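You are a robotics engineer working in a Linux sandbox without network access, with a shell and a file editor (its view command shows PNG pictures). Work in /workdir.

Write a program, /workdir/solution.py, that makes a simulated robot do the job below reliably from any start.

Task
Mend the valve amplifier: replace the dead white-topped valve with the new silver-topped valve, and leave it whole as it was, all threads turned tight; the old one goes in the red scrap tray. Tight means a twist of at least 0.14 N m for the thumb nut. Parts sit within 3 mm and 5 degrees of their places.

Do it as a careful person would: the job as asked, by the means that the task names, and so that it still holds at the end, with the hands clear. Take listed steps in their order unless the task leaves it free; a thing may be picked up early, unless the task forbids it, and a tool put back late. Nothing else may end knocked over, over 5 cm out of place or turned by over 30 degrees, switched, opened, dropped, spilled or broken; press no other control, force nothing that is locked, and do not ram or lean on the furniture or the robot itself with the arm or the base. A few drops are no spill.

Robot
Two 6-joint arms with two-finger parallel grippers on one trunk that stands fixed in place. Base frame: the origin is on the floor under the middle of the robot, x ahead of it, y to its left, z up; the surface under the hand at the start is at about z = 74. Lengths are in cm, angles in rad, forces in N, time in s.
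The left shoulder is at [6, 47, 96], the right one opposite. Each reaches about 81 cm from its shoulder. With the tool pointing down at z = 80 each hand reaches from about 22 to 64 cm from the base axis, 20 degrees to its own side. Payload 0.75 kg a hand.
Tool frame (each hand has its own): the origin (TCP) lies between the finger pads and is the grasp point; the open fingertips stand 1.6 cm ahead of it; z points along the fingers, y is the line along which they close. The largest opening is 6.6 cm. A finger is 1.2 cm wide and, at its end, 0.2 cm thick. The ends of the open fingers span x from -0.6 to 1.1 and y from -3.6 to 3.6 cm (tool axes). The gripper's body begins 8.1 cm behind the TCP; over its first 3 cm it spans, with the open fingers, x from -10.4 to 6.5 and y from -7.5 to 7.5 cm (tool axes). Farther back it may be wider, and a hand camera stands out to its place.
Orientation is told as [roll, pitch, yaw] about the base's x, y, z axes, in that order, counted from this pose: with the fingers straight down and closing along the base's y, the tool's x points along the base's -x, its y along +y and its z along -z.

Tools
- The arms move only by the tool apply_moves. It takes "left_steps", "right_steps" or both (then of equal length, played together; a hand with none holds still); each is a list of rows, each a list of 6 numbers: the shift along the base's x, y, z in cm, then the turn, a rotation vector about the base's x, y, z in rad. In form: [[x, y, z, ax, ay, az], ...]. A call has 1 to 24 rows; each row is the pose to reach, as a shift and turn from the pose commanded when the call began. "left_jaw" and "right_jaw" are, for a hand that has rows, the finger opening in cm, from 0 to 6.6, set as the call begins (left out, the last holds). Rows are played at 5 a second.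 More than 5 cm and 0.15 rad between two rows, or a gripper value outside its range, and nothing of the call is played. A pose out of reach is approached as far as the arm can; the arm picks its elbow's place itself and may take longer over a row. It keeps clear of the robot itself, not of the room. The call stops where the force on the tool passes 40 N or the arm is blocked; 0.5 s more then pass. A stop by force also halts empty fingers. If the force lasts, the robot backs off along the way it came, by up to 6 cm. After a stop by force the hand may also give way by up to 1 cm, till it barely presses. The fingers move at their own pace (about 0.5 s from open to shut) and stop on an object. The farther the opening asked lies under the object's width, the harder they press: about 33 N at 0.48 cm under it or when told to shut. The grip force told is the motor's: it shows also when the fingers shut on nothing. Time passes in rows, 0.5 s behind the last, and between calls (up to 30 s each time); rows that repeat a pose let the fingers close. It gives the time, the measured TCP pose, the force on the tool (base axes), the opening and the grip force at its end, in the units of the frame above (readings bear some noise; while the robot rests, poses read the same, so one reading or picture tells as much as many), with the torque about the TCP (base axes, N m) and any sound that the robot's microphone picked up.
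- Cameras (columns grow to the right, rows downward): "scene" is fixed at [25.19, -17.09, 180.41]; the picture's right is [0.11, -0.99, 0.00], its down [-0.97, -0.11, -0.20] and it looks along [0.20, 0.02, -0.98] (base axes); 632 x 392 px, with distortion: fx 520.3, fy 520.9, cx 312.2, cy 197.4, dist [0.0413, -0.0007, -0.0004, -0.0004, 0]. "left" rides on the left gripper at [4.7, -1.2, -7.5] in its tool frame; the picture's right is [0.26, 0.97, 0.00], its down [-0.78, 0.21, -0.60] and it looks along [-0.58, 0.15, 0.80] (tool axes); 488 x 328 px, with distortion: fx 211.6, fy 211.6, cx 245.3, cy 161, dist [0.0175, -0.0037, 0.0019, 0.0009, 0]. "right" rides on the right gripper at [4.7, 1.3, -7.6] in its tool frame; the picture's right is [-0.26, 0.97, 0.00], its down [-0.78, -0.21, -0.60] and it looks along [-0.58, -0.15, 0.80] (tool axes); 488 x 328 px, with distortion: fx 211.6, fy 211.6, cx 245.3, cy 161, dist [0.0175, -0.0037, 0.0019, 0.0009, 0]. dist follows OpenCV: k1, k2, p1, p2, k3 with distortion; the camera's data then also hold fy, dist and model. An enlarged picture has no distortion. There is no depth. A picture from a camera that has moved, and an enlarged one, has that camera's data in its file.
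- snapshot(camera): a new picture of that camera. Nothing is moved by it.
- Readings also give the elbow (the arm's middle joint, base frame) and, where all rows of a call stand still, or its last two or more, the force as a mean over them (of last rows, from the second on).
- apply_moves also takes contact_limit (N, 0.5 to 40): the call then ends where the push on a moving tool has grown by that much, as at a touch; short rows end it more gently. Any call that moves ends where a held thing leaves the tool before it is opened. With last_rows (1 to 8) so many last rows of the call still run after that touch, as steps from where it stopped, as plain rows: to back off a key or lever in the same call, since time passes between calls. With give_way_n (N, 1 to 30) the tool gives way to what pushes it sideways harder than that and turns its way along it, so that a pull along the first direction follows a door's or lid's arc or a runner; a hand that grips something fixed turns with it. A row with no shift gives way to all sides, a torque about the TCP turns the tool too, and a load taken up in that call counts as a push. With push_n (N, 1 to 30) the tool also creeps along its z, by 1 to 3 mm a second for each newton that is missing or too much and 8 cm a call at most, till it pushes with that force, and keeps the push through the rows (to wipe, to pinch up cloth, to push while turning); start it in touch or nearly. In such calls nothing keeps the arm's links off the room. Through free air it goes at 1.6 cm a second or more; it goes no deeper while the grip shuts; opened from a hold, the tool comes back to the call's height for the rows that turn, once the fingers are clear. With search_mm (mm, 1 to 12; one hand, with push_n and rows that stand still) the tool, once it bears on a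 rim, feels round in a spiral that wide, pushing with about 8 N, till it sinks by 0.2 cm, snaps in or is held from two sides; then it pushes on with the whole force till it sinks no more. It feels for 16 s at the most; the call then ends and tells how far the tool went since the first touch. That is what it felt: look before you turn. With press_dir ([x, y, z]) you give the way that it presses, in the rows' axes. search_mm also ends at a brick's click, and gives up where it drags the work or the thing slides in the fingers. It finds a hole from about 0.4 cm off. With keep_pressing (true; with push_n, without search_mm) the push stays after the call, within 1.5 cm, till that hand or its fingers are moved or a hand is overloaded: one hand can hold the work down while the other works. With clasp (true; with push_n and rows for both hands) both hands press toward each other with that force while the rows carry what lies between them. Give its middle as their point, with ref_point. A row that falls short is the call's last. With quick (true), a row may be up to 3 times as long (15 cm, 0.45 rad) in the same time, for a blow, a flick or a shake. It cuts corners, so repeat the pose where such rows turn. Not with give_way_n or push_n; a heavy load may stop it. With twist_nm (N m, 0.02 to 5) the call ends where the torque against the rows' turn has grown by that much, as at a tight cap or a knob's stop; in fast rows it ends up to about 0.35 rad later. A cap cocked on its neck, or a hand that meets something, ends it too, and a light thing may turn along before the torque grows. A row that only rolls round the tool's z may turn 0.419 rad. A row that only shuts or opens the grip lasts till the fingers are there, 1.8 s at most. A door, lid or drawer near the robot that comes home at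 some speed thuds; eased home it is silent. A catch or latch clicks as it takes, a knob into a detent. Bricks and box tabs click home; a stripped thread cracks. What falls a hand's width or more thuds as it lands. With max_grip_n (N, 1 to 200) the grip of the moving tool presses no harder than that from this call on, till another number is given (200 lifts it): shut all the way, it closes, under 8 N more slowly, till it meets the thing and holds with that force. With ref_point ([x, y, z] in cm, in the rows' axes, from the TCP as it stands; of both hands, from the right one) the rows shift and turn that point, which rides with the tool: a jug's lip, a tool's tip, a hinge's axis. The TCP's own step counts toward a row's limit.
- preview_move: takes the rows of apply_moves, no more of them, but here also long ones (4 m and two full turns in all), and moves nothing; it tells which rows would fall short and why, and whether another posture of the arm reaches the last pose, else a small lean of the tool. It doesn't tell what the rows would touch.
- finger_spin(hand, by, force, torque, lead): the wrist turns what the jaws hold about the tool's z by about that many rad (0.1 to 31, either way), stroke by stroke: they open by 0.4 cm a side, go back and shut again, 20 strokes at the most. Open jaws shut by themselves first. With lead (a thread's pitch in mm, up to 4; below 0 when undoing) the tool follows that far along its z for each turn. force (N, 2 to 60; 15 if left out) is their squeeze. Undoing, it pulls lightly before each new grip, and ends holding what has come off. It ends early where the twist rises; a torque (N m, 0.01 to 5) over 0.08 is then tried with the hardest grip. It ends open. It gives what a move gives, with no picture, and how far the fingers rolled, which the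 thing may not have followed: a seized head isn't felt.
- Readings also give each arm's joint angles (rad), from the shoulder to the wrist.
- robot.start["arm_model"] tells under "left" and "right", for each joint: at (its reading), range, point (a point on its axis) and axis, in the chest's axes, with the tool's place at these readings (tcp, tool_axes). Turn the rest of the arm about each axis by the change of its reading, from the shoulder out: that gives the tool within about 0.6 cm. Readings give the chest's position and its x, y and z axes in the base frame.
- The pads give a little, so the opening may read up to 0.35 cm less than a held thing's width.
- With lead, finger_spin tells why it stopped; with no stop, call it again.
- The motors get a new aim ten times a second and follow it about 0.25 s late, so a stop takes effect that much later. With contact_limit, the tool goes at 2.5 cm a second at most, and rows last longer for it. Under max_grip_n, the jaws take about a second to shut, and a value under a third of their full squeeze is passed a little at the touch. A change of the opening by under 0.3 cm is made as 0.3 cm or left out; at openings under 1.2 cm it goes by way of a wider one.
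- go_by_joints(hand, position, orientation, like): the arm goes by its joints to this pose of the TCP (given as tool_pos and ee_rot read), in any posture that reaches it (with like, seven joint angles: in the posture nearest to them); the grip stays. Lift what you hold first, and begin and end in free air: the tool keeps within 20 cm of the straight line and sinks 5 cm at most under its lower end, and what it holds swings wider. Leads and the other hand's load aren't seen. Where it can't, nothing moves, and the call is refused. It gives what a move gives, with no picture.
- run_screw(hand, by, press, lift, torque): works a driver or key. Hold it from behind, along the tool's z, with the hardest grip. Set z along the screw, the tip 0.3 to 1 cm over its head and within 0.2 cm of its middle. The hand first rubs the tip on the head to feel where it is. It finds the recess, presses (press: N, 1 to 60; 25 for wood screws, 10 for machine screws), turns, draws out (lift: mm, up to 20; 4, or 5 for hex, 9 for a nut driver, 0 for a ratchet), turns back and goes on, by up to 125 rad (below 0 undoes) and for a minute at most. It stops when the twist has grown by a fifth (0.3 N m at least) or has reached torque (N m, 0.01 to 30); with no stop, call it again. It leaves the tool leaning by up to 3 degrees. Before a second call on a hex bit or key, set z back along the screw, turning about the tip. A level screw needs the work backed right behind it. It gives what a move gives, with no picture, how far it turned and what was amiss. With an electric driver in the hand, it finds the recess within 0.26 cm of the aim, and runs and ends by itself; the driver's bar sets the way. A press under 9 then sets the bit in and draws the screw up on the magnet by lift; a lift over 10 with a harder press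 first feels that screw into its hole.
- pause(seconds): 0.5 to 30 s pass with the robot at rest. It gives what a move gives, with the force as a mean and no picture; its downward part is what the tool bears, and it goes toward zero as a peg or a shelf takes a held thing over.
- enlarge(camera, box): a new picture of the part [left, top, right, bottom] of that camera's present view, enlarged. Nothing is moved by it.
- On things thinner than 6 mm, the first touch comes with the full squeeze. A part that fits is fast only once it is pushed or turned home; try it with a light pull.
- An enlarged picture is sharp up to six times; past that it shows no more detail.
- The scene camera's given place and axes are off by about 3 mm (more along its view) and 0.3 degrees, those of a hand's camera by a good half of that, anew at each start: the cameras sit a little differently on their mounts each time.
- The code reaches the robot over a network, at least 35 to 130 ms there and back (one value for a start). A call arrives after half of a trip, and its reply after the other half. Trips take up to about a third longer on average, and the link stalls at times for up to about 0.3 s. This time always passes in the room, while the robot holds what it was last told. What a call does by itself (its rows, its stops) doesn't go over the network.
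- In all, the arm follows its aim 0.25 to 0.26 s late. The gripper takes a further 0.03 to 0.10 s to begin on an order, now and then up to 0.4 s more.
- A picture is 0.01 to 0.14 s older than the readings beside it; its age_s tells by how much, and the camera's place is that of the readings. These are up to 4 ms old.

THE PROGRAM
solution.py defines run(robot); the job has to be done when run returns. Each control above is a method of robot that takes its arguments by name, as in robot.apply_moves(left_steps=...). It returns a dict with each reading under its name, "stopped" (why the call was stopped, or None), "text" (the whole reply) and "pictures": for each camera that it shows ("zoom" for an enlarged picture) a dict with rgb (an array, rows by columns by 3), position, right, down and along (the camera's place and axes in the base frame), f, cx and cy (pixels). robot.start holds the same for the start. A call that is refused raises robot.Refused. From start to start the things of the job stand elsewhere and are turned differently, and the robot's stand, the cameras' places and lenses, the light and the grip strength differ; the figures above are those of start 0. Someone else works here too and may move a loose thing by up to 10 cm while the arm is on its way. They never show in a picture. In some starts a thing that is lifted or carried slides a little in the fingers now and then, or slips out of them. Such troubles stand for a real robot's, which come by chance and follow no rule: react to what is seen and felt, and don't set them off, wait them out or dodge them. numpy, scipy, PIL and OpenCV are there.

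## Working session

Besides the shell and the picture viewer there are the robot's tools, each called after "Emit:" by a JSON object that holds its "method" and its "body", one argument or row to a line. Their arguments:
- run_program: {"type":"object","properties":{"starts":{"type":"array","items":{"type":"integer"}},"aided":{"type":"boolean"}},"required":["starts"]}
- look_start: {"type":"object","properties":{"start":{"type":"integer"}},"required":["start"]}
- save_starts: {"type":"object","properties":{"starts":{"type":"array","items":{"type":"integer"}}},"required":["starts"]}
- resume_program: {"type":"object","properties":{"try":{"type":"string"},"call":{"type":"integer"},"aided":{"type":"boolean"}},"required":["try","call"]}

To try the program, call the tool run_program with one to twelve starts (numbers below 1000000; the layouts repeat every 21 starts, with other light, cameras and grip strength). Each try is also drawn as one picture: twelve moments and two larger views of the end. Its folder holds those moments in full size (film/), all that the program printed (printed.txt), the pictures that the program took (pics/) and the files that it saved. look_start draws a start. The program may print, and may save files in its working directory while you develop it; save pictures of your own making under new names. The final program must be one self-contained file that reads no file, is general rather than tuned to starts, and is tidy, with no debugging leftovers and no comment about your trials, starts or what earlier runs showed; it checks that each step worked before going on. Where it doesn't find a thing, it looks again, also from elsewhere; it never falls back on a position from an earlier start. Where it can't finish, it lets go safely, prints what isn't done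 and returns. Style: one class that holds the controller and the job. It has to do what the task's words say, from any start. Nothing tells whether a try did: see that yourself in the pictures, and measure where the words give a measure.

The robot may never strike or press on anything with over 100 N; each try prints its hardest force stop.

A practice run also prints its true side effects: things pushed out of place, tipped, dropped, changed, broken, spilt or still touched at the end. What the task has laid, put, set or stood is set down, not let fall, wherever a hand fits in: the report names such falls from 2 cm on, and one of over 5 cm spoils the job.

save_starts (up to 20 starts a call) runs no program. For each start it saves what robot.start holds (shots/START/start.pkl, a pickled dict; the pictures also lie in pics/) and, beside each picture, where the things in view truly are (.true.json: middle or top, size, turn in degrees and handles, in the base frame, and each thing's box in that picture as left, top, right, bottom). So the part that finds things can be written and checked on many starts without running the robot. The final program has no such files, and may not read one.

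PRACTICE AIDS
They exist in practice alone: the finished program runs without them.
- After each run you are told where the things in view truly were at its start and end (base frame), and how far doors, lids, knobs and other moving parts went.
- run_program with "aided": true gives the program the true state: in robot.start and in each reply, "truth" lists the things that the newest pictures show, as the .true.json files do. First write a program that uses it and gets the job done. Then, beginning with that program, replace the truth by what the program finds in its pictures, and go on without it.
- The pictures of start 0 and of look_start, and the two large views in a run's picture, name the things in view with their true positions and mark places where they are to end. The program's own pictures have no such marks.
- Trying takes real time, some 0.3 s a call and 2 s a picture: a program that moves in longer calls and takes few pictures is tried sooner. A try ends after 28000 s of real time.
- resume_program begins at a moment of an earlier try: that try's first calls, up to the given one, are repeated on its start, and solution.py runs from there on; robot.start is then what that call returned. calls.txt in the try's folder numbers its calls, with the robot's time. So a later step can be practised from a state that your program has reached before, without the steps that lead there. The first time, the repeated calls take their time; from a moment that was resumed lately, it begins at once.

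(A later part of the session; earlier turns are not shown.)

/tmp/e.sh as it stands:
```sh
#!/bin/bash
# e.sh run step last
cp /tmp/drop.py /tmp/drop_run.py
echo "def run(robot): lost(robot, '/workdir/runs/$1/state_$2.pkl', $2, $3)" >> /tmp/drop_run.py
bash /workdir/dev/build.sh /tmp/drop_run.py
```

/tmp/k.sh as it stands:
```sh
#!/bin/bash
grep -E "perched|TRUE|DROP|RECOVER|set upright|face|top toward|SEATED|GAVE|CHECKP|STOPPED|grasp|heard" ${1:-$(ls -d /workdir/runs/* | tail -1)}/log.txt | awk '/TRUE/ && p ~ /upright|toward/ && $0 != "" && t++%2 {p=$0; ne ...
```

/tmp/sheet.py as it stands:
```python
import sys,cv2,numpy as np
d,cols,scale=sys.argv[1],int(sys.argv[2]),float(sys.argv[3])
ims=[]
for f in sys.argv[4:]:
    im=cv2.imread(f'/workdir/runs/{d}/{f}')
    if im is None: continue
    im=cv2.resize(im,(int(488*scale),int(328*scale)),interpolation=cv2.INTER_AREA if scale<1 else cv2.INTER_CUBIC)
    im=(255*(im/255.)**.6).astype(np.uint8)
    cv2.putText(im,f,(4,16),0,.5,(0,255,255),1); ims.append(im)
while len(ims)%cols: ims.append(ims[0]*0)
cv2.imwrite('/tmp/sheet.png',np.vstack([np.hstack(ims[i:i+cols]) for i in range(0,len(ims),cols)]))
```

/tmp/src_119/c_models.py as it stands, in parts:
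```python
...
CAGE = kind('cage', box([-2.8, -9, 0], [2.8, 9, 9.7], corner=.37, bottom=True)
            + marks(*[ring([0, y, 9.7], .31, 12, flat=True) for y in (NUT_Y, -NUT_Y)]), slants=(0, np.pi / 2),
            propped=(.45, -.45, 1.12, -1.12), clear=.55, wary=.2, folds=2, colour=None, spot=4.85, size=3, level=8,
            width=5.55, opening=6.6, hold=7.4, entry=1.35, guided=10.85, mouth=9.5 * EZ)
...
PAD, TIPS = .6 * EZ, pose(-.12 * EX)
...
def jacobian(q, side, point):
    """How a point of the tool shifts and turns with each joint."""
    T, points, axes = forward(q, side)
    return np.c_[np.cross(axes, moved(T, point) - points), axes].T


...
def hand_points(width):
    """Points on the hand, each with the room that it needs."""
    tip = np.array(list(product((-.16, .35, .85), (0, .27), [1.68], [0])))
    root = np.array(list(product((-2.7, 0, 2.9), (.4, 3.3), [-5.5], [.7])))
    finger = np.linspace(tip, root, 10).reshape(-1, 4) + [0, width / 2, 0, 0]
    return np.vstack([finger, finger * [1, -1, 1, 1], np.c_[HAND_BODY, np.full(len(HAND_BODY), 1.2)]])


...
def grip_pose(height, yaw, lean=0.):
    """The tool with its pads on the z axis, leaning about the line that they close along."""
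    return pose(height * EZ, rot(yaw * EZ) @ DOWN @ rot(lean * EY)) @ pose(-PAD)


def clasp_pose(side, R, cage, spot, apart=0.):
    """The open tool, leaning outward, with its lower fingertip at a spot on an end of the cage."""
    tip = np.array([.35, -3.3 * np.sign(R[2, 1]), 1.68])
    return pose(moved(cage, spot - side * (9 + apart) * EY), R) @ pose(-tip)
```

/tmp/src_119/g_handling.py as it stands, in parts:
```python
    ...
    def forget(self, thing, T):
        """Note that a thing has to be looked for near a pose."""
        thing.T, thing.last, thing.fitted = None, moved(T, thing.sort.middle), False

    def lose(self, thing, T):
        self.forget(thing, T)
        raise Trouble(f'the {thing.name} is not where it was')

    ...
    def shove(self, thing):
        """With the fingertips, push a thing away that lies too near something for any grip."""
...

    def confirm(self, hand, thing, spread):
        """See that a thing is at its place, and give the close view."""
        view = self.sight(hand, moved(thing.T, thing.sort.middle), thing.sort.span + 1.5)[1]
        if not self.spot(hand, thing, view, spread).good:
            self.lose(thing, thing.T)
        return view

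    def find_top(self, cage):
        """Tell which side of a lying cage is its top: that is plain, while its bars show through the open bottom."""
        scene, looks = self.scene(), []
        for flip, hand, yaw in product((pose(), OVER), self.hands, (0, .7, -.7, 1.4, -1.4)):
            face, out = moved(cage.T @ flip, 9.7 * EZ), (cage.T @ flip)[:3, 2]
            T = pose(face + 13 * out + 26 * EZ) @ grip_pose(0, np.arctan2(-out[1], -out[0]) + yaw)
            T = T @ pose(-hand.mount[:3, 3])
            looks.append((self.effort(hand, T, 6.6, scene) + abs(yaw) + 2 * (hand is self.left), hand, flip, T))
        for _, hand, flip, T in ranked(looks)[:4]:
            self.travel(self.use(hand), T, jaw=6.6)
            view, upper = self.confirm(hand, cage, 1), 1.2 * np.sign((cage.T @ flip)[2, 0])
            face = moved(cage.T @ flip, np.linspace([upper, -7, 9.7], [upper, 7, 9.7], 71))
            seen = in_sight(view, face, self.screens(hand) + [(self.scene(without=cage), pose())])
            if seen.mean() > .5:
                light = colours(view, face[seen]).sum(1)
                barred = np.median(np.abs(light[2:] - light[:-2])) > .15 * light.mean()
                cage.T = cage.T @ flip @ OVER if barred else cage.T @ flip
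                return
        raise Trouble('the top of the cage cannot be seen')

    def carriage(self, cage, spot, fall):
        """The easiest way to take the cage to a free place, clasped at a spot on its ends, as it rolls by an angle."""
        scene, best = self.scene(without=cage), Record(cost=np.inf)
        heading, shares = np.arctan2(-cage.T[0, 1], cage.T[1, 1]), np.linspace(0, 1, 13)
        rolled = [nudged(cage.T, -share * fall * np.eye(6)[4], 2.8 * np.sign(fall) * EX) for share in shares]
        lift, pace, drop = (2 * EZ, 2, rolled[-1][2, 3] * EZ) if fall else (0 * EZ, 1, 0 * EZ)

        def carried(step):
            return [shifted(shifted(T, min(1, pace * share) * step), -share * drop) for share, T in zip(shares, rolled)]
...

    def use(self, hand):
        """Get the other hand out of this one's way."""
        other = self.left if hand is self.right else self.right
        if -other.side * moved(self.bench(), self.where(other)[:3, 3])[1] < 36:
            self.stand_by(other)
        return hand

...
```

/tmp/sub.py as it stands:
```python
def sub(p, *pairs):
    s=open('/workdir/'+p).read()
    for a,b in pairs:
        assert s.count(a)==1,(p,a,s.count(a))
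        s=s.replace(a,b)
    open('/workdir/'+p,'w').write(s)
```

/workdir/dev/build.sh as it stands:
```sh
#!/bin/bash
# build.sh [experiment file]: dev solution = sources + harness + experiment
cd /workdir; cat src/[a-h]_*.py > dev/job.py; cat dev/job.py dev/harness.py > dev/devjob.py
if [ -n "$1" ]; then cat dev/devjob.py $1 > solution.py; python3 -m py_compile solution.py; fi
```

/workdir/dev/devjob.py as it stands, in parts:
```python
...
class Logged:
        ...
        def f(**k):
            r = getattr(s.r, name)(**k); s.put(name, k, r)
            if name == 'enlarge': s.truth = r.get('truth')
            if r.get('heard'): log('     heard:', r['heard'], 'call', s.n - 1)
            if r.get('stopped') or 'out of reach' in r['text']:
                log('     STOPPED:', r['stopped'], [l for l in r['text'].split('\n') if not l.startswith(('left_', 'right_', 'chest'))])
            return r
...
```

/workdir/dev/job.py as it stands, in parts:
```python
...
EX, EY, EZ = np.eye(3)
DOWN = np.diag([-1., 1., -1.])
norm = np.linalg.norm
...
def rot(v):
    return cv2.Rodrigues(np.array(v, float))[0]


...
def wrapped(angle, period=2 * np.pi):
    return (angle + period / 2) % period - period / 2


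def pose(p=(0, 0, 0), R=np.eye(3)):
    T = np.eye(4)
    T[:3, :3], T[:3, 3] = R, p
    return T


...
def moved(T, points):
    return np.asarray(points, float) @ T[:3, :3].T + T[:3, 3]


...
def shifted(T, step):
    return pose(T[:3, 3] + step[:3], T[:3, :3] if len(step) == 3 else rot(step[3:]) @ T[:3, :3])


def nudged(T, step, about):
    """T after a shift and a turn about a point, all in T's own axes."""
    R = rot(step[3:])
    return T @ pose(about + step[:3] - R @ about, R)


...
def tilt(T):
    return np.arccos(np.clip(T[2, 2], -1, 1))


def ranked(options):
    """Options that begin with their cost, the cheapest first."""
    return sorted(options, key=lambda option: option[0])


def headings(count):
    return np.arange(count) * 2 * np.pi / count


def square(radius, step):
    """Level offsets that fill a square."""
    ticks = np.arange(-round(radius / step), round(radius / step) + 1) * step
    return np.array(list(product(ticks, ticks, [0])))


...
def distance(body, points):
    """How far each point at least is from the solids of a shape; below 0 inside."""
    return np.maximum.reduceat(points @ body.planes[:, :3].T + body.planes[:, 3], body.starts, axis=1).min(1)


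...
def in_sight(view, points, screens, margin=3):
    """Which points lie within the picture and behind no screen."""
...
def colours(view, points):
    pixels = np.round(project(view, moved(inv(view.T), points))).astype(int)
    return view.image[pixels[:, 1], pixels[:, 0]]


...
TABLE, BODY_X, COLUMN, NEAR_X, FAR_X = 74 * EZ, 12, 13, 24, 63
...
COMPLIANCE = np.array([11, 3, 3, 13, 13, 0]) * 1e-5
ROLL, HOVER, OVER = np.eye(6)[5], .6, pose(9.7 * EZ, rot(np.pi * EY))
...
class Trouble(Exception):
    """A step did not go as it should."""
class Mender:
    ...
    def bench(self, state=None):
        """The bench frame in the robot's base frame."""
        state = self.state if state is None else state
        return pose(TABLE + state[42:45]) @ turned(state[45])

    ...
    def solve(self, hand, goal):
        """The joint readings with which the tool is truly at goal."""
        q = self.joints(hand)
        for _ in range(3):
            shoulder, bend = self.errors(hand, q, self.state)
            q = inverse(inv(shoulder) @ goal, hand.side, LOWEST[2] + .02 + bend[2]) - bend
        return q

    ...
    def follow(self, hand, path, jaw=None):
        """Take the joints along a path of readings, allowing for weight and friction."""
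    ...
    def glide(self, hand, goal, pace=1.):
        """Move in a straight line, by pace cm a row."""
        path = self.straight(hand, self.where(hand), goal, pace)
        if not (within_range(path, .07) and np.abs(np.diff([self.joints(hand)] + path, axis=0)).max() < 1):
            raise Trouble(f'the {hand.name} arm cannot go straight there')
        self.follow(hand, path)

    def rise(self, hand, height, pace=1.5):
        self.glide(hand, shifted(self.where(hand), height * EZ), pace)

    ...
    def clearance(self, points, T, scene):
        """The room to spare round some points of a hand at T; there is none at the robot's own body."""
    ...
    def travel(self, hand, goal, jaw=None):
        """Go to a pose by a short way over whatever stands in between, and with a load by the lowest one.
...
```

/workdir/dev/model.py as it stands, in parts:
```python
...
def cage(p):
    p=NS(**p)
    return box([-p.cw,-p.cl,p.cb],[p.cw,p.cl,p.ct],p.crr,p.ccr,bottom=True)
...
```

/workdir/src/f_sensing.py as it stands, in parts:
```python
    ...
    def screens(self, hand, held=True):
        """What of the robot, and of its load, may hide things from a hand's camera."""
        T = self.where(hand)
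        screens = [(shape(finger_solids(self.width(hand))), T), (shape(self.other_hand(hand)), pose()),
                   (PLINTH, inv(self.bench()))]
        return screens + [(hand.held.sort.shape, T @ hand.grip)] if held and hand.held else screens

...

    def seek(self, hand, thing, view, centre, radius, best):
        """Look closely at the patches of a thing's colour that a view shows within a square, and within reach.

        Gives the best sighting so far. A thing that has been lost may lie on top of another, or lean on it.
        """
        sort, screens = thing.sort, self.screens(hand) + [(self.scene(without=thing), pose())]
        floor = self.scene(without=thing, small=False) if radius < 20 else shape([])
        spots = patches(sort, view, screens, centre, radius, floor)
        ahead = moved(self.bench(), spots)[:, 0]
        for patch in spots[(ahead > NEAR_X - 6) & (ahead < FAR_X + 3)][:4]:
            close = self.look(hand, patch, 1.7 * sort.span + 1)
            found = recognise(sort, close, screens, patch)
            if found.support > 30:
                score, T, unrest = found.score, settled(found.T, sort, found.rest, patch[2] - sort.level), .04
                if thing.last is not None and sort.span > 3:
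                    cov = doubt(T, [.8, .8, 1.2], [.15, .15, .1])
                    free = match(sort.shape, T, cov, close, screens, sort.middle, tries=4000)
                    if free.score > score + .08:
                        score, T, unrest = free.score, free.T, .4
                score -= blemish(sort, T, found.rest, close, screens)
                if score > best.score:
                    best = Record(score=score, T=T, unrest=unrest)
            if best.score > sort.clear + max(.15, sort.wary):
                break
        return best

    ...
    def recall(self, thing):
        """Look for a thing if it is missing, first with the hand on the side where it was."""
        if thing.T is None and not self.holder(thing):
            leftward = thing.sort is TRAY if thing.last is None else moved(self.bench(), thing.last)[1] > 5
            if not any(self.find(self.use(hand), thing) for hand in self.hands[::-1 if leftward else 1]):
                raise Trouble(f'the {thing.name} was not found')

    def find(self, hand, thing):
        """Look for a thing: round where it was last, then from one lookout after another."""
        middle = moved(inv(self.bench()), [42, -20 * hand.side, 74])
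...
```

View /workdir/runs/119_start256/film.png

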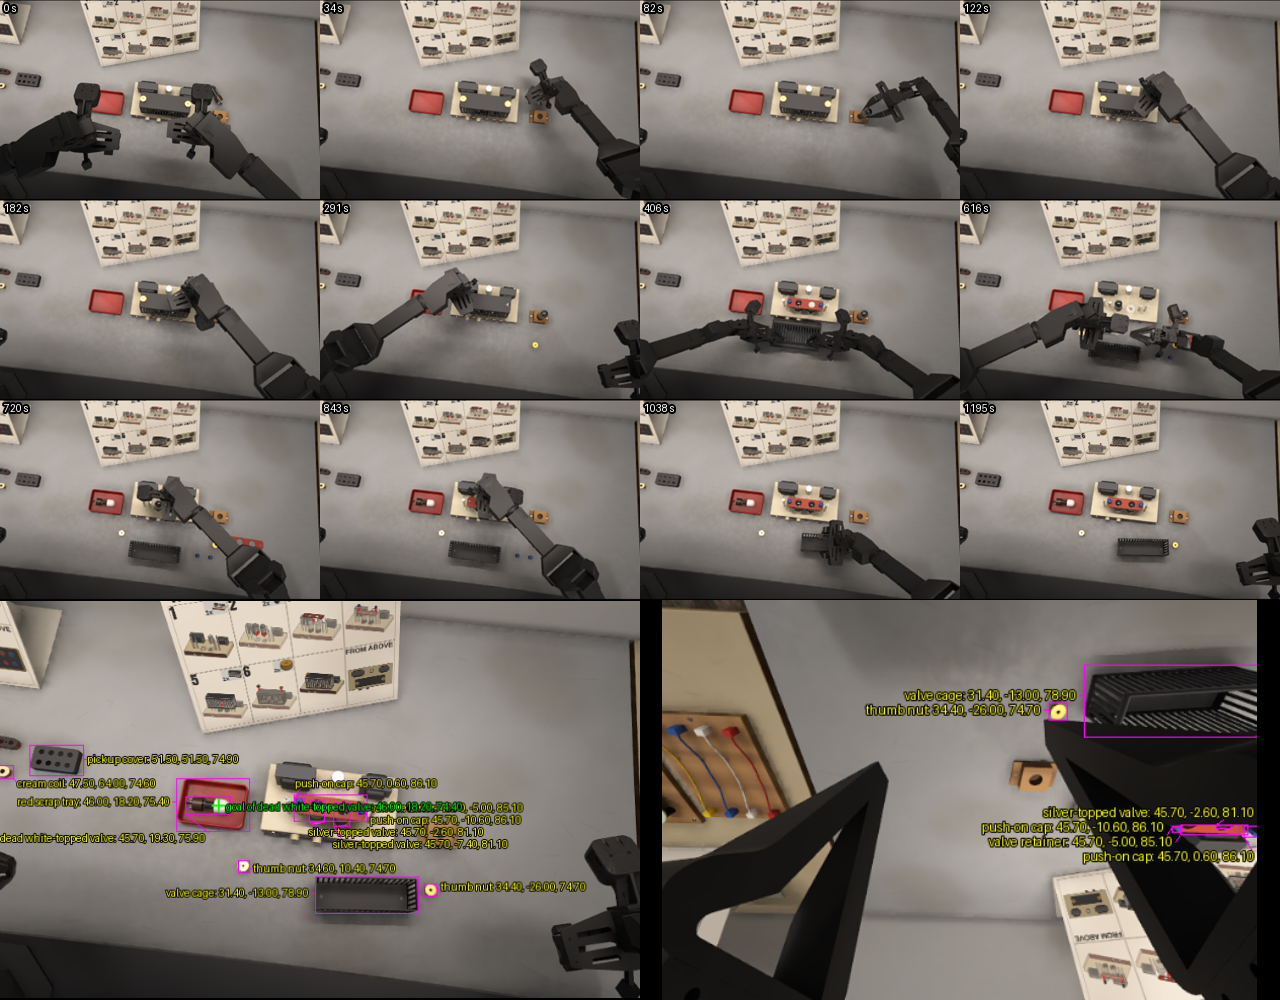

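```bash
cd /workdir; ls runs/119_start256 runs/119_start255/film; ls runs/119_start256/pics | tail -70 | grep png | tr '\n' ' '; tail -150 runs/119_start256/calls.txt | awk '{printf "%s:%s:%s ", $1, $2, substr($4,1,2)}'
```

```text
runs/119_start255/film:
00_0s.png
01_38s.png
02_70s.png
03_107s.png
04_163s.png
05_236s.png
06_368s.png
07_511s.png
08_664s.png
09_777s.png
10_911s.png
11_1043s.png

runs/119_start256:
calls.txt
film
film.png
pics
printed.txt
solution.py
881_zoom.png 882_zoom.png 883_zoom.png 884_zoom.png 887_zoom.png 888_zoom.png 898_zoom.png 899_zoom.png 905_zoom.png 906_zoom.png 912_zoom.png 913_zoom.png 922_zoom.png 923_zoom.png 930_zoom.png 937_zoom.png 938_zoom.png 939_zoom.png 940_zoom.png 941_zoom.png 942_zoom.png 943_zoom.png 945_zoom.png 946_zoom.png 948_zoom.png 949_zoom.png 960_zoom.png 961_zoom.png 967_zoom.png 968_zoom.png 974_zoom.png 975_zoom.png 981_zoom.png 989_zoom.png 990_zoom.png 783:990.2:ap 784:991.0:ap 785:991.8:ap 786:992.6:ap 787:994.1:ap 788:995.7:ap 789:996.7:ap 790:999.9:ap 791:1000.0:en 792:1000.0:en 793:1002.4:ap 794:1005.0:ap 795:1008.5:ap 796:1009.3:go 797:1010.1:go 798:1011.8:ap 799:1011.9:en 800:1012.0:en 801:1014.3:ap 802:1016.9:ap 803:1017.7:go 804:1018.5:go 805:1020.2:ap 806:1020.3:en 807:1020.4:en 808:1022.7:ap 809:1025.7:ap 810:1026.5:go 811:1027.7:ap 812:1028.5:go 813:1033.7:ap 814:1033.8:en 815:1035.8:ap 816:1036.8:ap 817:1037.6:ap 818:1038.4:ap 819:1039.2:ap 820:1040.2:ap 821:1042.0:ap 822:1042.1:en 823:1042.2:en 824:1043.7:en 825:1044.5:en 826:1046.8:en 827:1055.2:ap 828:1056.8:ap 829:1056.9:en 830:1057.0:en 831:1059.1:ap 832:1060.7:ap 833:1061.5:ap 834:1062.3:ap 835:1063.1:ap 836:1064.6:ap 837:1066.2:ap 838:1067.2:ap 839:1070.9:ap 840:1071.0:en 841:1071.1:en 842:1072.5:ap 843:1074.8:ap 844:1075.6:go 845:1076.4:go 846:1077.8:ap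 847:1077.9:en 848:1078.0:en 849:1079.7:ap 850:1082.3:ap 851:1083.1:go 852:1083.9:go 853:1085.3:ap 854:1085.4:en 855:1085.5:en 856:1086.9:ap 857:1089.5:ap 858:1093.2:ap 859:1094.0:go 860:1095.2:ap 861:1096.0:go 862:1097.4:ap 863:1097.5:en 864:1097.6:en 865:1099.2:ap 866:1101.6:ap 867:1105.5:ap 868:1106.3:go 869:1107.1:go 870:1112.5:ap 871:1112.6:en 872:1114.0:ap 873:1115.0:ap 874:1115.8:ap 875:1116.6:ap 876:1117.6:ap 877:1119.2:ap 878:1119.3:en 879:1119.4:en 880:1120.8:en 881:1121.5:en 882:1123.8:en 883:1125.5:en 884:1128.3:en 885:1134.4:ap 886:1134.5:en 887:1135.3:en 888:1142.2:ap 889:1142.3:en 890:1142.4:en 891:1144.6:ap 892:1146.4:ap 893:1147.2:ap 894:1148.0:ap 895:1148.8:ap 896:1150.3:ap 897:1151.9:ap 898:1152.9:ap 899:1156.5:ap 900:1156.5:en 901:1156.6:en 902:1158.2:ap 903:1160.6:ap 904:1161.5:go 905:1162.2:go 906:1163.8:ap 907:1163.9:en 908:1164.0:en 909:1165.6:ap 910:1168.1:ap 911:1168.9:go 912:1169.7:go 913:1171.1:ap 914:1171.2:en 915:1171.3:en 916:1172.7:ap 917:1175.5:ap 918:1176.3:go 919:1177.1:go 920:1182.0:ap 921:1182.1:en 922:1183.6:ap 923:1184.5:ap 924:1185.3:ap 925:1186.1:ap 926:1186.9:ap 927:1187.9:ap 928:1189.5:ap 929:1189.6:en 930:1189.7:en 931:1193.8:ap 932:1194.6:ap 
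```

```bash
cd /workdir; awk '$2>335 && $2<480 {printf "%s:%s:%s ", $1, $2, substr($4,1,2)}' runs/119_start256/calls.txt; echo; ls runs/119_start256/pics | grep png | awk -F_ '$1>235 && $1<370 {printf "%s ", $0}'
```

```text
204:336.2:ap 205:337.0:ap 206:337.1:en 207:338.4:ap 208:339.4:ap 209:340.2:ap 210:341.0:ap 211:341.8:ap 212:342.8:ap 213:344.0:ap 214:344.1:en 215:344.2:en 216:348.6:ap 217:352.3:ap 218:352.4:en 219:352.4:en 220:354.5:ap 221:356.1:ap 222:356.9:ap 223:357.7:ap 224:358.5:ap 225:360.0:ap 226:361.6:ap 227:363.8:ap 228:368.0:ap 229:369.0:ap 230:369.8:go 231:371.4:ap 232:372.2:go 233:372.3:en 234:373.0:en 235:374.4:en 236:379.7:ap 237:379.8:en 238:380.5:en 239:385.4:ap 240:385.5:en 241:385.6:en 242:391.2:ap 243:391.3:en 244:391.4:en 245:395.8:ap 246:395.9:en 247:396.0:en 248:399.6:ap 249:401.6:ap 250:402.4:ap 251:403.2:ap 252:404.2:ap 253:405.1:ap 254:405.9:ap 255:406.7:ap 256:407.4:ap 257:408.2:ap 258:409.1:ap 259:409.8:ap 260:410.6:ap 261:411.4:ap 262:412.4:ap 263:413.3:ap 264:414.1:ap 265:414.9:ap 266:415.7:ap 267:416.7:ap 268:417.5:ap 269:418.3:ap 270:419.1:ap 271:419.9:ap 272:420.7:ap 273:421.6:ap 274:422.4:ap 275:423.3:ap 276:424.1:ap 277:424.9:ap 278:425.6:ap 279:426.5:ap 280:427.2:ap 281:428.0:ap 282:428.8:ap 283:429.6:ap 284:430.5:ap 285:431.3:ap 286:432.1:ap 287:432.9:ap 288:433.7:ap 289:434.5:ap 290:435.9:ap 291:437.3:ap 292:438.7:ap 293:440.1:ap 294:443.6:ap 295:443.8:en 296:444.4:en 297:450.7:ap 298:450.8:en 299:450.9:en 300:452.9:ap 301:454.8:ap 302:455.6:ap 303:456.4:ap 304:457.2:ap 305:458.2:ap 306:459.4:ap 307:460.2:ap 308:461.0:ap 309:461.8:ap 310:462.6:ap 311:464.1:ap 312:465.7:ap 313:466.7:ap 314:467.7:ap 315:467.8:en 316:469.2:ap 317:470.4:ap 318:471.2:ap 319:472.0:ap 320:472.8:ap 321:473.8:ap 322:475.2:ap 323:475.3:en 324:475.4:en 325:479.1:ap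 326:479.1:en 327:479.2:en 
239_zoom.png 242_zoom.png 251_zoom.png 252_zoom.png 255_zoom.png 256_zoom.png 271_zoom.png 272_zoom.png 273_zoom.png 275_zoom.png 276_zoom.png 279_zoom.png 280_zoom.png 282_zoom.png 283_zoom.png 285_zoom.png 286_zoom.png 336_zoom.png 337_zoom.png 340_zoom.png 341_zoom.png 357_zoom.png 366_zoom.png 367_zoom.png 369_zoom.png 
```

```bash
cd /workdir; python3 /tmp/sheet.py 119_start256 3 0.85 pics/271_zoom.png pics/275_zoom.png pics/276_zoom.png pics/279_zoom.png pics/280_zoom.png pics/283_zoom.png pics/286_zoom.png pics/336_zoom.png pics/337_zoom.png
```

```text
(no output)
```

View /tmp/sheet.png

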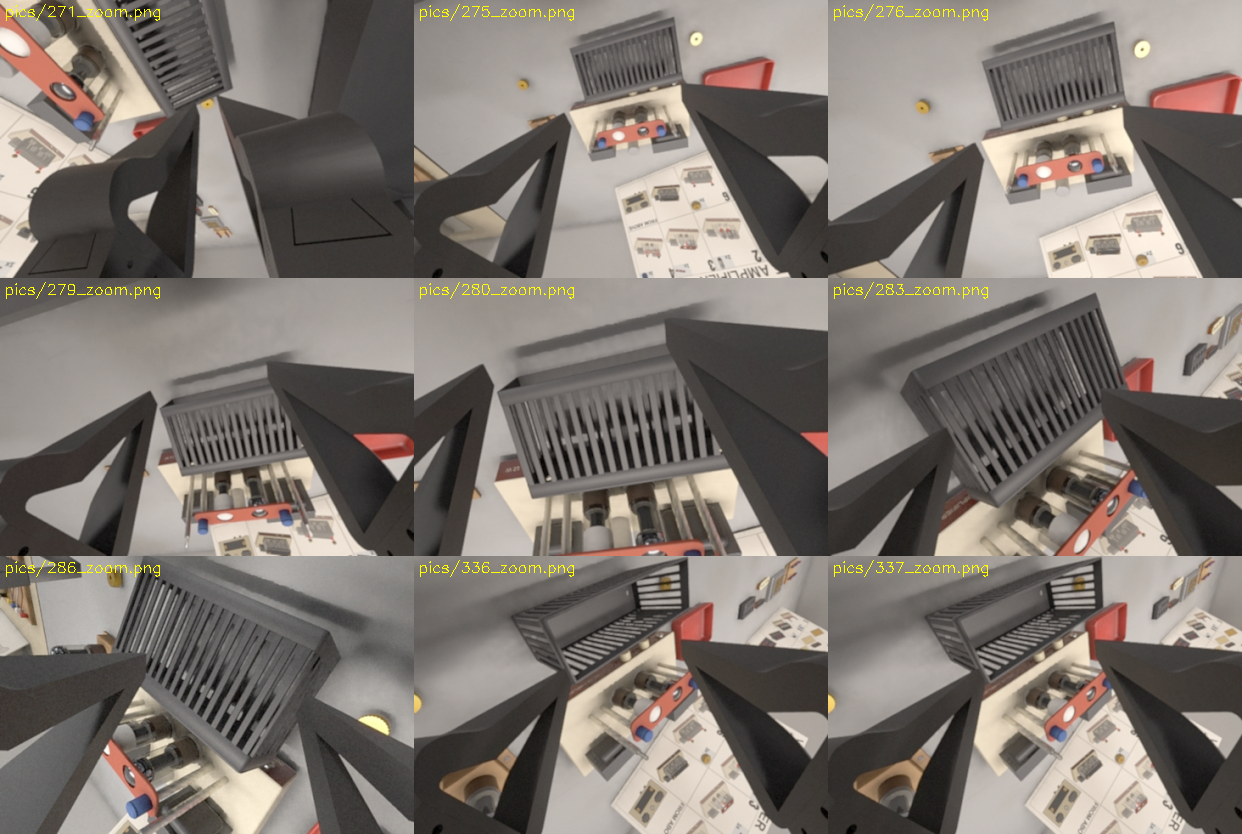

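```bash
cd /workdir; cat > /tmp/ed.py <<'E'
p = '/workdir/src/g_handling.py'; s = open(p).read()
a = s.index('    def find_top'); b = s.index('    def use(')
s = s[:a] + '''    def carriage(self, cage, way):
        """The easiest path and stances of the hands for one way of taking the clasped cage to a free place."""
        scene, whole, best = self.scene(without=cage), self.scene(), Record(cost=np.inf)
        heading, shares = np.arctan2(-cage.T[0, 1], cage.T[1, 1]), np.linspace(0, 1, 13)
        rolled = [nudged(cage.T, share * way.roll * np.eye(6)[4], way.pivot) for share in shares]
        drop = moved(rolled[-1], CAGE.points[:, :3])[:, 2].min() * bool(way.roll) * EZ

        def carried(step):
            return [shifted(shifted(T, np.interp(share, way.span, (0, 1)) * step), -share * drop)
                    for share, T in zip(shares, rolled)]

        def room(path):
            points = [moved(T, CAGE.points[:, :3]) for T in path]
            rooms = [distance(scene, spots).min() for spots in points]
            free = min(rooms) > min(0, rooms[0]) - .3 and moved(self.bench(), points[-1])[:, 0].min() > NEAR_X
            return min(rooms[-1], 4) if free else -np.inf

        def effort(hand, R, T, around):
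            return self.effort(hand, clasp_pose(hand.side, R, T, way.spot, 1.5), 6.6, around, 3)

        def stances(hand):
            for yaw, lean, flip in product((0, .4, -.4, .8, -.8), (.75, .6, .9), (0, np.pi)):
                R = rot((heading + yaw) * EZ) @ rot(hand.side * lean * EX) @ rot(flip * EZ) @ DOWN
                yield effort(hand, R, cage.T, whole) + abs(yaw) + 2 * abs(lean - .75), yaw, R

        def lasting(hand, path, turn):
            for cost, yaw, R in starts[hand.name]:
                cost += effort(hand, R, path[-1], scene) + abs(yaw - turn) if abs(yaw - turn) < .9 else np.inf
                rooms = (self.clearance(hand_points(6.6), clasp_pose(hand.side, R, T, way.spot), scene) for T in path)
                if cost < np.inf and all(spare > 0 for spare in rooms):
                    yield cost, R

        starts = {hand.name: [start for start in stances(hand) if start[0] < np.inf] for hand in self.hands}
        steps = [np.r_[shift, 0, 0, -share * heading] for shift in square(12, 3) for share in (1, .5, 0)
                 if all(starts.values()) and (abs(way.roll) > .2 or shift.any())]
        for cost, step in ranked((.15 * norm(step[:3]) + 6 * abs(heading + step[5]) - room(carried(step)), step)
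                                 for step in steps):
            if cost < best.cost - 1:
                path = carried(step)
                options = [ranked([*lasting(hand, path, step[5]), (np.inf, None)])[0] for hand in self.hands]
                cost += options[0][0] + options[1][0]
                if cost < best.cost:
                    lifted = [shifted(T, share * way.lift * EZ) for share, T in zip(shares, path)]
                    best = Record(cost=cost, spot=way.spot, path=lifted + [shifted(path[-1], way.lift / 2 * EZ), path[-1]],
                                  stances=[(hand, R) for hand, (_, R) in zip(self.hands, options)])
        return best

    def clasp(self, cage):
        """Take a cage that lies badly between both hands, by its ends, and move it in the first way that is free."""
        plans = (self.carriage(cage, way) for way in clasp_ways(cage.T))
        plan = next((plan for plan in plans if plan.cost < np.inf), None)
        if plan is None:
            return self.shove(cage)
        for hand, R in plan.stances:
            self.travel(hand, shifted(clasp_pose(hand.side, R, cage.T, plan.spot, 1.5), 7 * EZ), jaw=6.6)
            self.confirm(hand, cage, .4)
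        start, end = cage.T, plan.path[-1]
        self.forget(cage, end)
        for hand, R in plan.stances:
            self.glide(hand, clasp_pose(hand.side, R, start, plan.spot, 1.5))
        for T, force in [*product([start], (0, 4, 8)), *product(plan.path, [12]), *product([end], (6, 0))]:
            for hand, R in plan.stances:
                q, inward = self.solve(hand, clasp_pose(hand.side, R, T, plan.spot)), (self.bench() @ T)[:3, 1]
                self.follow(hand, [q + COMPLIANCE * (hand.side * force * inward @ jacobian(q, hand.side, PAD)[:3])])
        for hand, R in plan.stances:
            self.glide(hand, clasp_pose(hand.side, R, end, plan.spot, 1.5), .4)
            self.rise(hand, 5)

''' + s[b:]
a = s.index('    def confirm('); b = s.index('    def carriage(')
confirm = s[a:b]; s = s[:a] + s[b:]
open(p, 'w').write(s)
exec(open('/tmp/sub.py').read())
sub('src/f_sensing.py', ('''    def seek(self, hand, thing, view''', confirm + '''    def seek(self, hand, thing, view'''),
('''                raise Trouble(f'the {thing.name} was not found')
''', '''                raise Trouble(f'the {thing.name} was not found')
            if thing.sort is CAGE and not thing.fitted:
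                self.find_top(thing)
'''))
with open('/workdir/src/f_sensing.py', 'a') as f: f.write('''
    def find_top(self, cage):
        """Tell which side of the cage is its top: that is plain, while its bars show through the open bottom."""
        scene, looks = self.scene(), []
        for flip, slant, hand, yaw in product((pose(), OVER), (.65, -.65, 1.1, -1.1), self.hands, headings(9)):
            face, out = moved(cage.T @ flip, 9.7 * EZ), (cage.T @ flip)[:3, :3] @ rot(slant * EY)[:, 2]
            if .75 < out[2] < .97 and np.cos(yaw) > 0:
                T = pose(face + 29 * out) @ grip_pose(0, np.arctan2(-out[1], -out[0]) + yaw) @ pose(-hand.mount[:3, 3])
                cost = self.effort(hand, T, 6.6, scene) + abs(wrapped(yaw)) + 2 * (hand is self.left)
                looks += [(cost, hand, flip, 1.2 * np.sign(slant), T)] * int(cost < np.inf)
        for _, hand, flip, near, T in ranked(looks)[:4]:
            self.travel(self.use(hand), T, jaw=6.6)
            view = self.confirm(hand, cage, 1)
            face = moved(cage.T @ flip, np.linspace([near, -7, 9.7], [near, 7, 9.7], 71))
            seen = in_sight(view, face, self.screens(hand) + [(self.scene(without=cage), pose())])
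            if seen.mean() > .5:
                light = colours(view, face[seen]).sum(1)
                barred = np.median(np.abs(light[2:] - light[:-2])) > .15 * light.mean()
                cage.T = cage.T @ flip @ OVER if barred else cage.T @ flip
                return
        if tilt(cage.T) > .5:
            self.lose(cage, cage.T)
''')
sub('src/c_models.py', ('''def clasp_pose(''', '''def clasp_ways(cage):
    """Ways for two hands to move the cage: stand it up, or tip it over if it is upside down; or else slide it.

    It is clasped at a spot on its ends, rolls about a pivot, is shifted within a span of the time, and is lifted,
    so that it swings upright between the pads.
    """
    fall = np.arctan2(-cage[2, 0], cage[2, 2])
    side = np.sign(fall) * (abs(fall) > .2)
    if abs(fall) < 2.2:
        yield Record(spot=8.3 * EZ + .5 * side * EX, roll=-fall, pivot=2.8 * side * EX, span=(0, .5), lift=2)
    for side in (1, -1) * int(abs(fall) >= 2.2):
        yield Record(spot=1.4 * EZ + side * EX, roll=wrapped(side * np.pi / 2 - fall),
                     pivot=9.7 * EZ + 2.8 * side * EX, span=(.5, 1), lift=0)
    for height in 1.4, 8.3:
        yield Record(spot=height * EZ, roll=0, pivot=0 * EZ, span=(0, 1), lift=0)


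def clasp_pose('''))
E
python3 /tmp/ed.py; bash dev/build.sh; awk 'length>120' dev/job.py; tail -30 src/f_sensing.py | head -12; cat dev/replay.py 2>/dev/null | head -30; ls dev
```

```text
                    best = Record(cost=cost, spot=way.spot, path=lifted + [shifted(path[-1], way.lift / 2 * EZ), path[-1]],
                if self.seek_seated(hand, thing):
                    return True
                best = self.seek(hand, thing, view, centre, radius, best)
            if best.score > thing.sort.clear + thing.sort.wary:
                break
        thing.T, thing.unrest = best.T, best.unrest
        return thing.T is not None


    def find_top(self, cage):
        """Tell which side of the cage is its top: that is plain, while its bars show through the open bottom."""
        scene, looks = self.scene(), []
P.json
__pycache__
around.sh
brief.sh
build.sh
bundle.py
calls.py
ctl.py
devjob.py
ed.py
harness.py
job.py
kin.py
log.py
mock.py
model.py
plays.py
plot.py
sum.sh
tools.py
twists.py
vis.py
```

```bash
cd /workdir; cat > /tmp/ed.py <<'E'
exec(open('/tmp/sub.py').read())
sub('src/g_handling.py', ('''                    lifted = [shifted(T, share * way.lift * EZ) for share, T in zip(shares, path)]
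                    best = Record(cost=cost, spot=way.spot, path=lifted + [shifted(path[-1], way.lift / 2 * EZ), path[-1]],
''', '''                    lifted = zip(path + path[-1:] * 2, way.lift * np.r_[shares, .5, 0])
                    best = Record(cost=cost, spot=way.spot, path=[shifted(T, height * EZ) for T, height in lifted],
'''))
sub('src/f_sensing.py', ('\n\n\n    def find_top', '\n\n    def find_top'))
E
python3 /tmp/ed.py; echo >> src/f_sensing.py; head -3 src/g_handling.py; cp /tmp/drop.py /tmp/drop_run.py; echo "def run(robot): m = Dropper(Logged(robot)); m.go(0, 5)" >> /tmp/drop_run.py; bash dev/build.sh /tmp/drop_run.py;  awk 'length>120' dev/job.py; grep -n -B3 "\-\- handling" dev/job.py
```

```text
    # ------------------------------------------------------------------------------------------ handling

    def trim(self, hand, goal, point=PAD, turning=False, above=0., within=.003):
1246-        if tilt(cage.T) > .5:
1247-            self.lose(cage, cage.T)
1248-
1249:    # ------------------------------------------------------------------------------------------ handlinggrep: warning: stray \ before -
```

Emit:
{"method": "run_program", "body": {
  "starts": [256],
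  "aided": true
}}

```text
start 256: the program ran to its end; ended at 404 s after 263 calls; force stops 0; side effects: none; picture: runs/120_start256/film.png
truly, at the start (base frame, cm): valve cage middle [45.7, -5.0, 82.6], turned -90.0 degrees; silver-topped valve middle [54.2, -25.2, 75.5], turned 33.0 degrees; thumb nut middle [45.7, 2.8, 88.2], turned -90.0 degrees; thumb nut middle [45.7, -12.8, 88.2], turned -90.0 degrees; dead white-topped valve middle [45.7, -7.4, 81.1], turned -90.0 degrees; amp scrap top [46.0, 18.2, 74.4], turned -90.0 degrees; amplifier chassis middle [48.0, -5.0, 81.3], turned -90.0 degrees; red scrap tray middle [46.0, 18.2, 75.4], turned -90.0 degrees
truly, at the end (base frame, cm): valve retainer middle [45.7, -5.0, 85.1], turned -90.0 degrees; valve cage middle [28.6, -3.2, 78.9], turned -90.0 degrees; silver-topped valve middle [45.7, -2.6, 81.1], turned -90.0 degrees; silver-topped valve middle [45.6, -27.0, 79.1], turned -74.0 degrees; push-on cap middle [45.7, 0.6, 86.1], turned -90.0 degrees; push-on cap middle [45.7, -10.6, 86.1], turned -90.0 degrees; thumb nut middle [34.5, 10.6, 74.7], turned -120.0 degrees; thumb nut middle [34.3, -26.2, 74.7], turned 174.0 degrees; dead white-topped valve middle [45.7, -7.4, 81.1], turned -90.0 degrees; amp scrap top [46.0, 18.2, 74.4], turned -90.0 degrees; amplifier chassis middle [47.9, -5.0, 81.3], turned -90.0 degrees; red scrap tray middle [46.0, 18.2, 75.4], turned -90.0 degrees; pickup cover middle [51.5, 51.5, 74.9], turned -90.0 degrees; cream coil middle [47.5, 64.0, 74.6], turned -86.0 degrees
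```

```bash
cd /workdir; bash /tmp/k.sh | tail -22; python3 /tmp/sheet.py 119_start255 2 1 film/10_911s.png film/11_1043s.png
```

```text
[23s c19] CHECKPOINT 1
[40s c31] grasp new valve 2.7 [-3.3 -1.4  0.2]
[70s c60] grasp new valve 2.66 [ 4.   4.2 -0.1]
[97s c86] CHECKPOINT 2
[199s c133] grasp right nut 2.03 [6.7 5.6 0.4]
[220s c148] CHECKPOINT 3
[349s c220] grasp left nut 2.09 [-6.1  6.9 -2. ]
[367s c235] CHECKPOINT 4
[390s c251] grasp cage 5.55 [-1.9 -1.7  0.2]
[404s c263] CHECKPOINT 5
```

View /tmp/sheet.png

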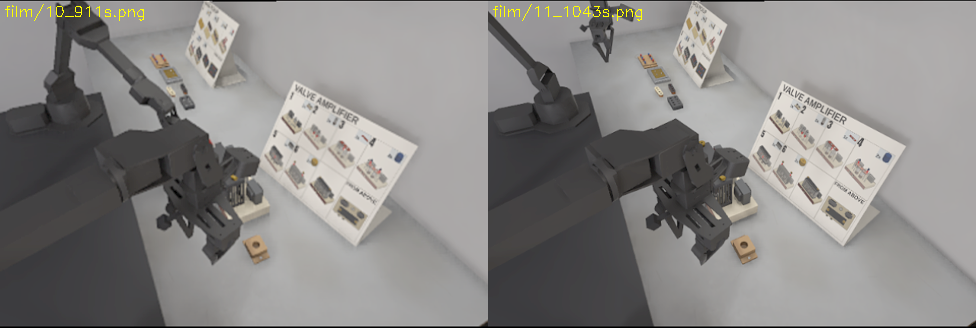

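```bash
cd /workdir; bash /tmp/e.sh 120_start256 4 "(-9,0,12)"; sed -i 's/m.anchor(m.right); m.rise(m.right, 7)\n    m.go/XX/' /tmp/drop.py; ls runs/119_start255/pics/*.png | tail -4
```

```text
runs/119_start255/pics/738_zoom.png
runs/119_start255/pics/742_zoom.png
runs/119_start255/pics/743_zoom.png
runs/119_start255/pics/750_zoom.png
```

Emit:
{"method": "resume_program", "body": {
  "try": "119_start256",
  "call": 232,
  "aided": true
}}

```text
start 256: the program ran to its end; ended at 419 s after 28 calls; force stops 0; side effects: none; picture: runs/121_start256/film.png
truly, at the start (base frame, cm): valve cage middle [45.7, -5.0, 82.6], turned -90.0 degrees; silver-topped valve middle [54.2, -25.2, 75.5], turned 33.0 degrees; thumb nut middle [45.7, 2.8, 88.2], turned -90.0 degrees; thumb nut middle [45.7, -12.8, 88.2], turned -90.0 degrees; dead white-topped valve middle [45.7, -7.4, 81.1], turned -90.0 degrees; amp scrap top [46.0, 18.2, 74.4], turned -90.0 degrees; amplifier chassis middle [48.0, -5.0, 81.3], turned -90.0 degrees; red scrap tray middle [46.0, 18.2, 75.4], turned -90.0 degrees
truly, at the end (base frame, cm): valve retainer middle [45.7, -5.0, 85.1], turned -90.0 degrees; valve cage middle [35.2, -3.0, 78.3], turned -90.0 degrees; silver-topped valve middle [45.7, -2.6, 81.1], turned -90.0 degrees; silver-topped valve middle [45.4, -27.1, 79.1], turned -29.0 degrees; push-on cap middle [45.7, 0.6, 86.1], turned -90.0 degrees; push-on cap middle [45.7, -10.6, 86.1], turned -90.0 degrees; thumb nut middle [34.6, 10.4, 74.7], turned -70.0 degrees; thumb nut middle [34.4, -26.0, 74.7], turned 177.0 degrees; dead white-topped valve middle [45.7, -7.4, 81.1], turned -90.0 degrees; amp scrap top [46.0, 18.2, 74.4], turned -90.0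 degrees; amplifier chassis middle [47.9, -5.0, 81.3], turned -90.0 degrees; red scrap tray middle [46.0, 18.2, 75.4], turned -90.0 degrees; pickup cover middle [51.5, 51.5, 74.9], turned -90.0 degrees; cream coil middle [47.5, 64.0, 74.6], turned -86.0 degrees
Trouble: the cage is not where it was.
Trouble: the cage is not where it was.
Trouble: the cage is not where it was.
Trouble: the cage is not where it was.
Trouble: the cage is not where it was.
Trouble: the cage is not where it was.
Trouble: the cage is not where it was.
Trouble: the cage is not where it was.
Trouble: the cage is not where it was.
Trouble: the cage is not where it was.
```

```bash
cd /workdir; bash /tmp/k.sh
```

```text
[384s c243] RECOVER <run_path>.Trouble: the cage is not where it was
[388s c246] RECOVER <run_path>.Trouble: the cage is not where it was
[388s c248] RECOVER <run_path>.Trouble: the cage is not where it was
[388s c250] RECOVER <run_path>.Trouble: the cage is not where it was
[388s c252] RECOVER <run_path>.Trouble: the cage is not where it was
[388s c254] RECOVER <run_path>.Trouble: the cage is not where it was
[388s c256] RECOVER <run_path>.Trouble: the cage is not where it was
[388s c258] RECOVER <run_path>.Trouble: the cage is not where it was
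[388s c260] RECOVER <run_path>.Trouble: the cage is not where it was
[388s c262] RECOVER <run_path>.Trouble: the cage is not where it was
[388s c262] GAVE UP
[388s c263] TRUE [(array([-10.19,   1.89,   4.66]), -90.0, 70, [74.0, 82.6])]
```

Emit:
{"method": "resume_program", "body": {
  "try": "119_start256",
  "call": 294,
  "aided": true
}}

```text
start 256: the program ran to its end; ended at 1507 s after 727 calls; force stops 7, the hardest at 45 N; side effects: none; picture: runs/122_start256/film.png
truly, at the start (base frame, cm): valve cage middle [45.7, -5.0, 82.6], turned -90.0 degrees; silver-topped valve middle [54.2, -25.2, 75.5], turned 33.0 degrees; thumb nut middle [45.7, 2.8, 88.2], turned -90.0 degrees; thumb nut middle [45.7, -12.8, 88.2], turned -90.0 degrees; dead white-topped valve middle [45.7, -7.4, 81.1], turned -90.0 degrees; amp scrap top [46.0, 18.2, 74.4], turned -90.0 degrees; amplifier chassis middle [48.0, -5.0, 81.3], turned -90.0 degrees; red scrap tray middle [46.0, 18.2, 75.4], turned -90.0 degrees
truly, at the end (base frame, cm): valve retainer middle [45.7, -5.0, 85.1], turned -90.0 degrees; valve cage middle [28.4, -3.2, 78.9], turned -90.0 degrees; silver-topped valve middle [45.7, -2.6, 81.1], turned -90.0 degrees; silver-topped valve middle [45.4, -27.1, 79.1], turned -29.0 degrees; push-on cap middle [45.7, 0.6, 86.1], turned -90.0 degrees; push-on cap middle [45.7, -10.6, 86.1], turned -90.0 degrees; thumb nut middle [34.6, 10.4, 74.7], turned -70.0 degrees; thumb nut middle [34.4, -26.0, 74.7], turned 177.0 degrees; dead white-topped valve middle [45.7, -7.4, 81.1], turned -90.0 degrees; amp scrap top [46.0, 18.2, 74.4], turned -90.0 degrees; amplifier chassis middle [47.9, -5.0, 81.3], turned -90.0 degrees; red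 scrap tray middle [46.0, 18.2, 75.4], turned -90.0 degrees; pickup cover middle [51.5, 51.5, 74.9], turned -90.0 degrees; cream coil middle [47.5, 64.0, 74.6], turned -86.0 degrees
Trouble: the right arm was stopped (stopped in row 1 (right hand): the force on the tool passed its limit at 40 N (the readings are from after the stop); the commanded pose is now the measured one).
Trouble: the left arm was stopped (stopped in row 1 (left hand): the force on the tool passed its limit at 40 N (the readings are from after the stop); the commanded pose is now the measured one).
Trouble: the right arm was stopped (stopped in row 1 (right hand): the force on the tool passed its limit at 45 N (the readings are from after the stop); the commanded pose is now the measured one).
Trouble: the right arm was stopped (stopped in row 1 (right hand): the force on the tool passed its limit at 40 N (the readings are from after the stop); the commanded pose is now the measured one).
Trouble: the left arm was stopped (stopped in row 1 (left hand): the force on the tool passed its limit at 40 N (the readings are from after the stop); the commanded pose is now the measured one).
Trouble: the right arm was stopped (stopped in row 1 (right hand): the force on the tool passed its limit at 40 N (the readings are from after the stop); the commanded pose is now the measured one).
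Trouble: the left arm was stopped (stopped in row 1 (left hand): the force on the tool passed its limit at 40 N (the readings are from after the stop); the commanded pose is now the measured one).
```

```bash
cd /workdir; bash /tmp/k.sh
```

```text
  v503 face n65 mean 286 mod 1.012
[453s c242] top toward [ 0.  0. -1.]
[453s c242] TRUE []
[453s c242] set upright [-11.94  -0.81   4.85] [ 0.  0. -1.]
     STOPPED: stopped in row 1 (right hand): the force on the tool passed its limit at 40 N (the readings are from after the stop)
[496s c280] RECOVER <run_path>.Trouble: the right arm was stopped (stopped in row 1 (right hand): the force on the tool passed its
  v511 face n71 mean 168 mod 0.940
[512s c290] top toward [ 0.  0. -1.]
[512s c290] TRUE [(array([-16.97,  -0.9 ,   5.06]), -84.0, 180, [74.0, 83.8])]
[512s c290] set upright [-17.73  -0.98   4.85] [ 0.  0. -1.]
     STOPPED: stopped in row 1 (left hand): the force on the tool passed its limit at 40 N (the readings are from after the stop);
[556s c326] RECOVER <run_path>.Trouble: the left arm was stopped (stopped in row 1 (left hand): the force on the tool passed its l
  v520 face n66 mean 141 mod 0.747
[577s c338] top toward [ 0.  0. -1.]
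[577s c338] TRUE [(array([-19.03,  -2.91,   4.98]), -85.0, 180, [74.0, 83.8])]
[577s c338] set upright [-19.96  -2.88   4.85] [ 0.  0. -1.]
[660s c395] TRUE []
  v531 face n58 mean 199 mod 0.971
[697s c407] top toward [ 0. -0. -1.]
[697s c407] TRUE []
[697s c407] set upright [-13.97  -1.08   4.85] [ 0. -0. -1.]
     STOPPED: stopped in row 1 (right hand): the force on the tool passed its limit at 45 N (the readings are from after the stop)
[748s c445] RECOVER <run_path>.Trouble: the right arm was stopped (stopped in row 1 (right hand): the force on the tool passed its
  v539 face n64 mean 153 mod 0.845
[767s c456] top toward [ 0. -0. -1.]
[767s c456] TRUE []
[767s c456] set upright [-17.46  -0.55   4.85] [ 0. -0. -1.]
[827s c510] TRUE [(array([-19.48,  -6.6 ,   4.95]), -89.0, 180, [74.0, 83.8])]
  v548 face n66 mean 130 mod 0.668
[841s c517] top toward [ 0.  0. -1.]
[841s c517] TRUE [(array([-19.42,  -6.59,   4.93]), -89.0, 180, [74.0, 83.8])]
[841s c517] set upright [-20.26  -6.56   4.85] [ 0.  0. -1.]
     STOPPED: stopped in row 1 (right hand): the force on the tool passed its limit at 40 N (the readings are from after the stop)
[897s c553] RECOVER <run_path>.Trouble: the right arm was stopped (stopped in row 1 (right hand): the force on the tool passed its
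  v559 face n71 mean 253 mod 1.044
[923s c567] top toward [ 0.  0. -1.]
[923s c567] TRUE [(array([-12.61,  -4.3 ,   4.9 ]), -87.0, 180, [74.0, 83.8])]
[923s c567] set upright [-13.29  -4.31   4.85] [ 0.  0. -1.]
     STOPPED: stopped in row 1 (left hand): the force on the tool passed its limit at 40 N (the readings are from after the stop);
[966s c601] RECOVER <run_path>.Trouble: the left arm was stopped (stopped in row 1 (left hand): the force on the tool passed its l
  v567 face n65 mean 149 mod 0.865
[986s c612] top toward [ 0.  0. -1.]
[986s c612] TRUE []
[986s c612] set upright [-18.08  -4.6    4.85] [ 0.  0. -1.]
     STOPPED: stopped in row 1 (right hand): the force on the tool passed its limit at 40 N (the readings are from after the stop)
```

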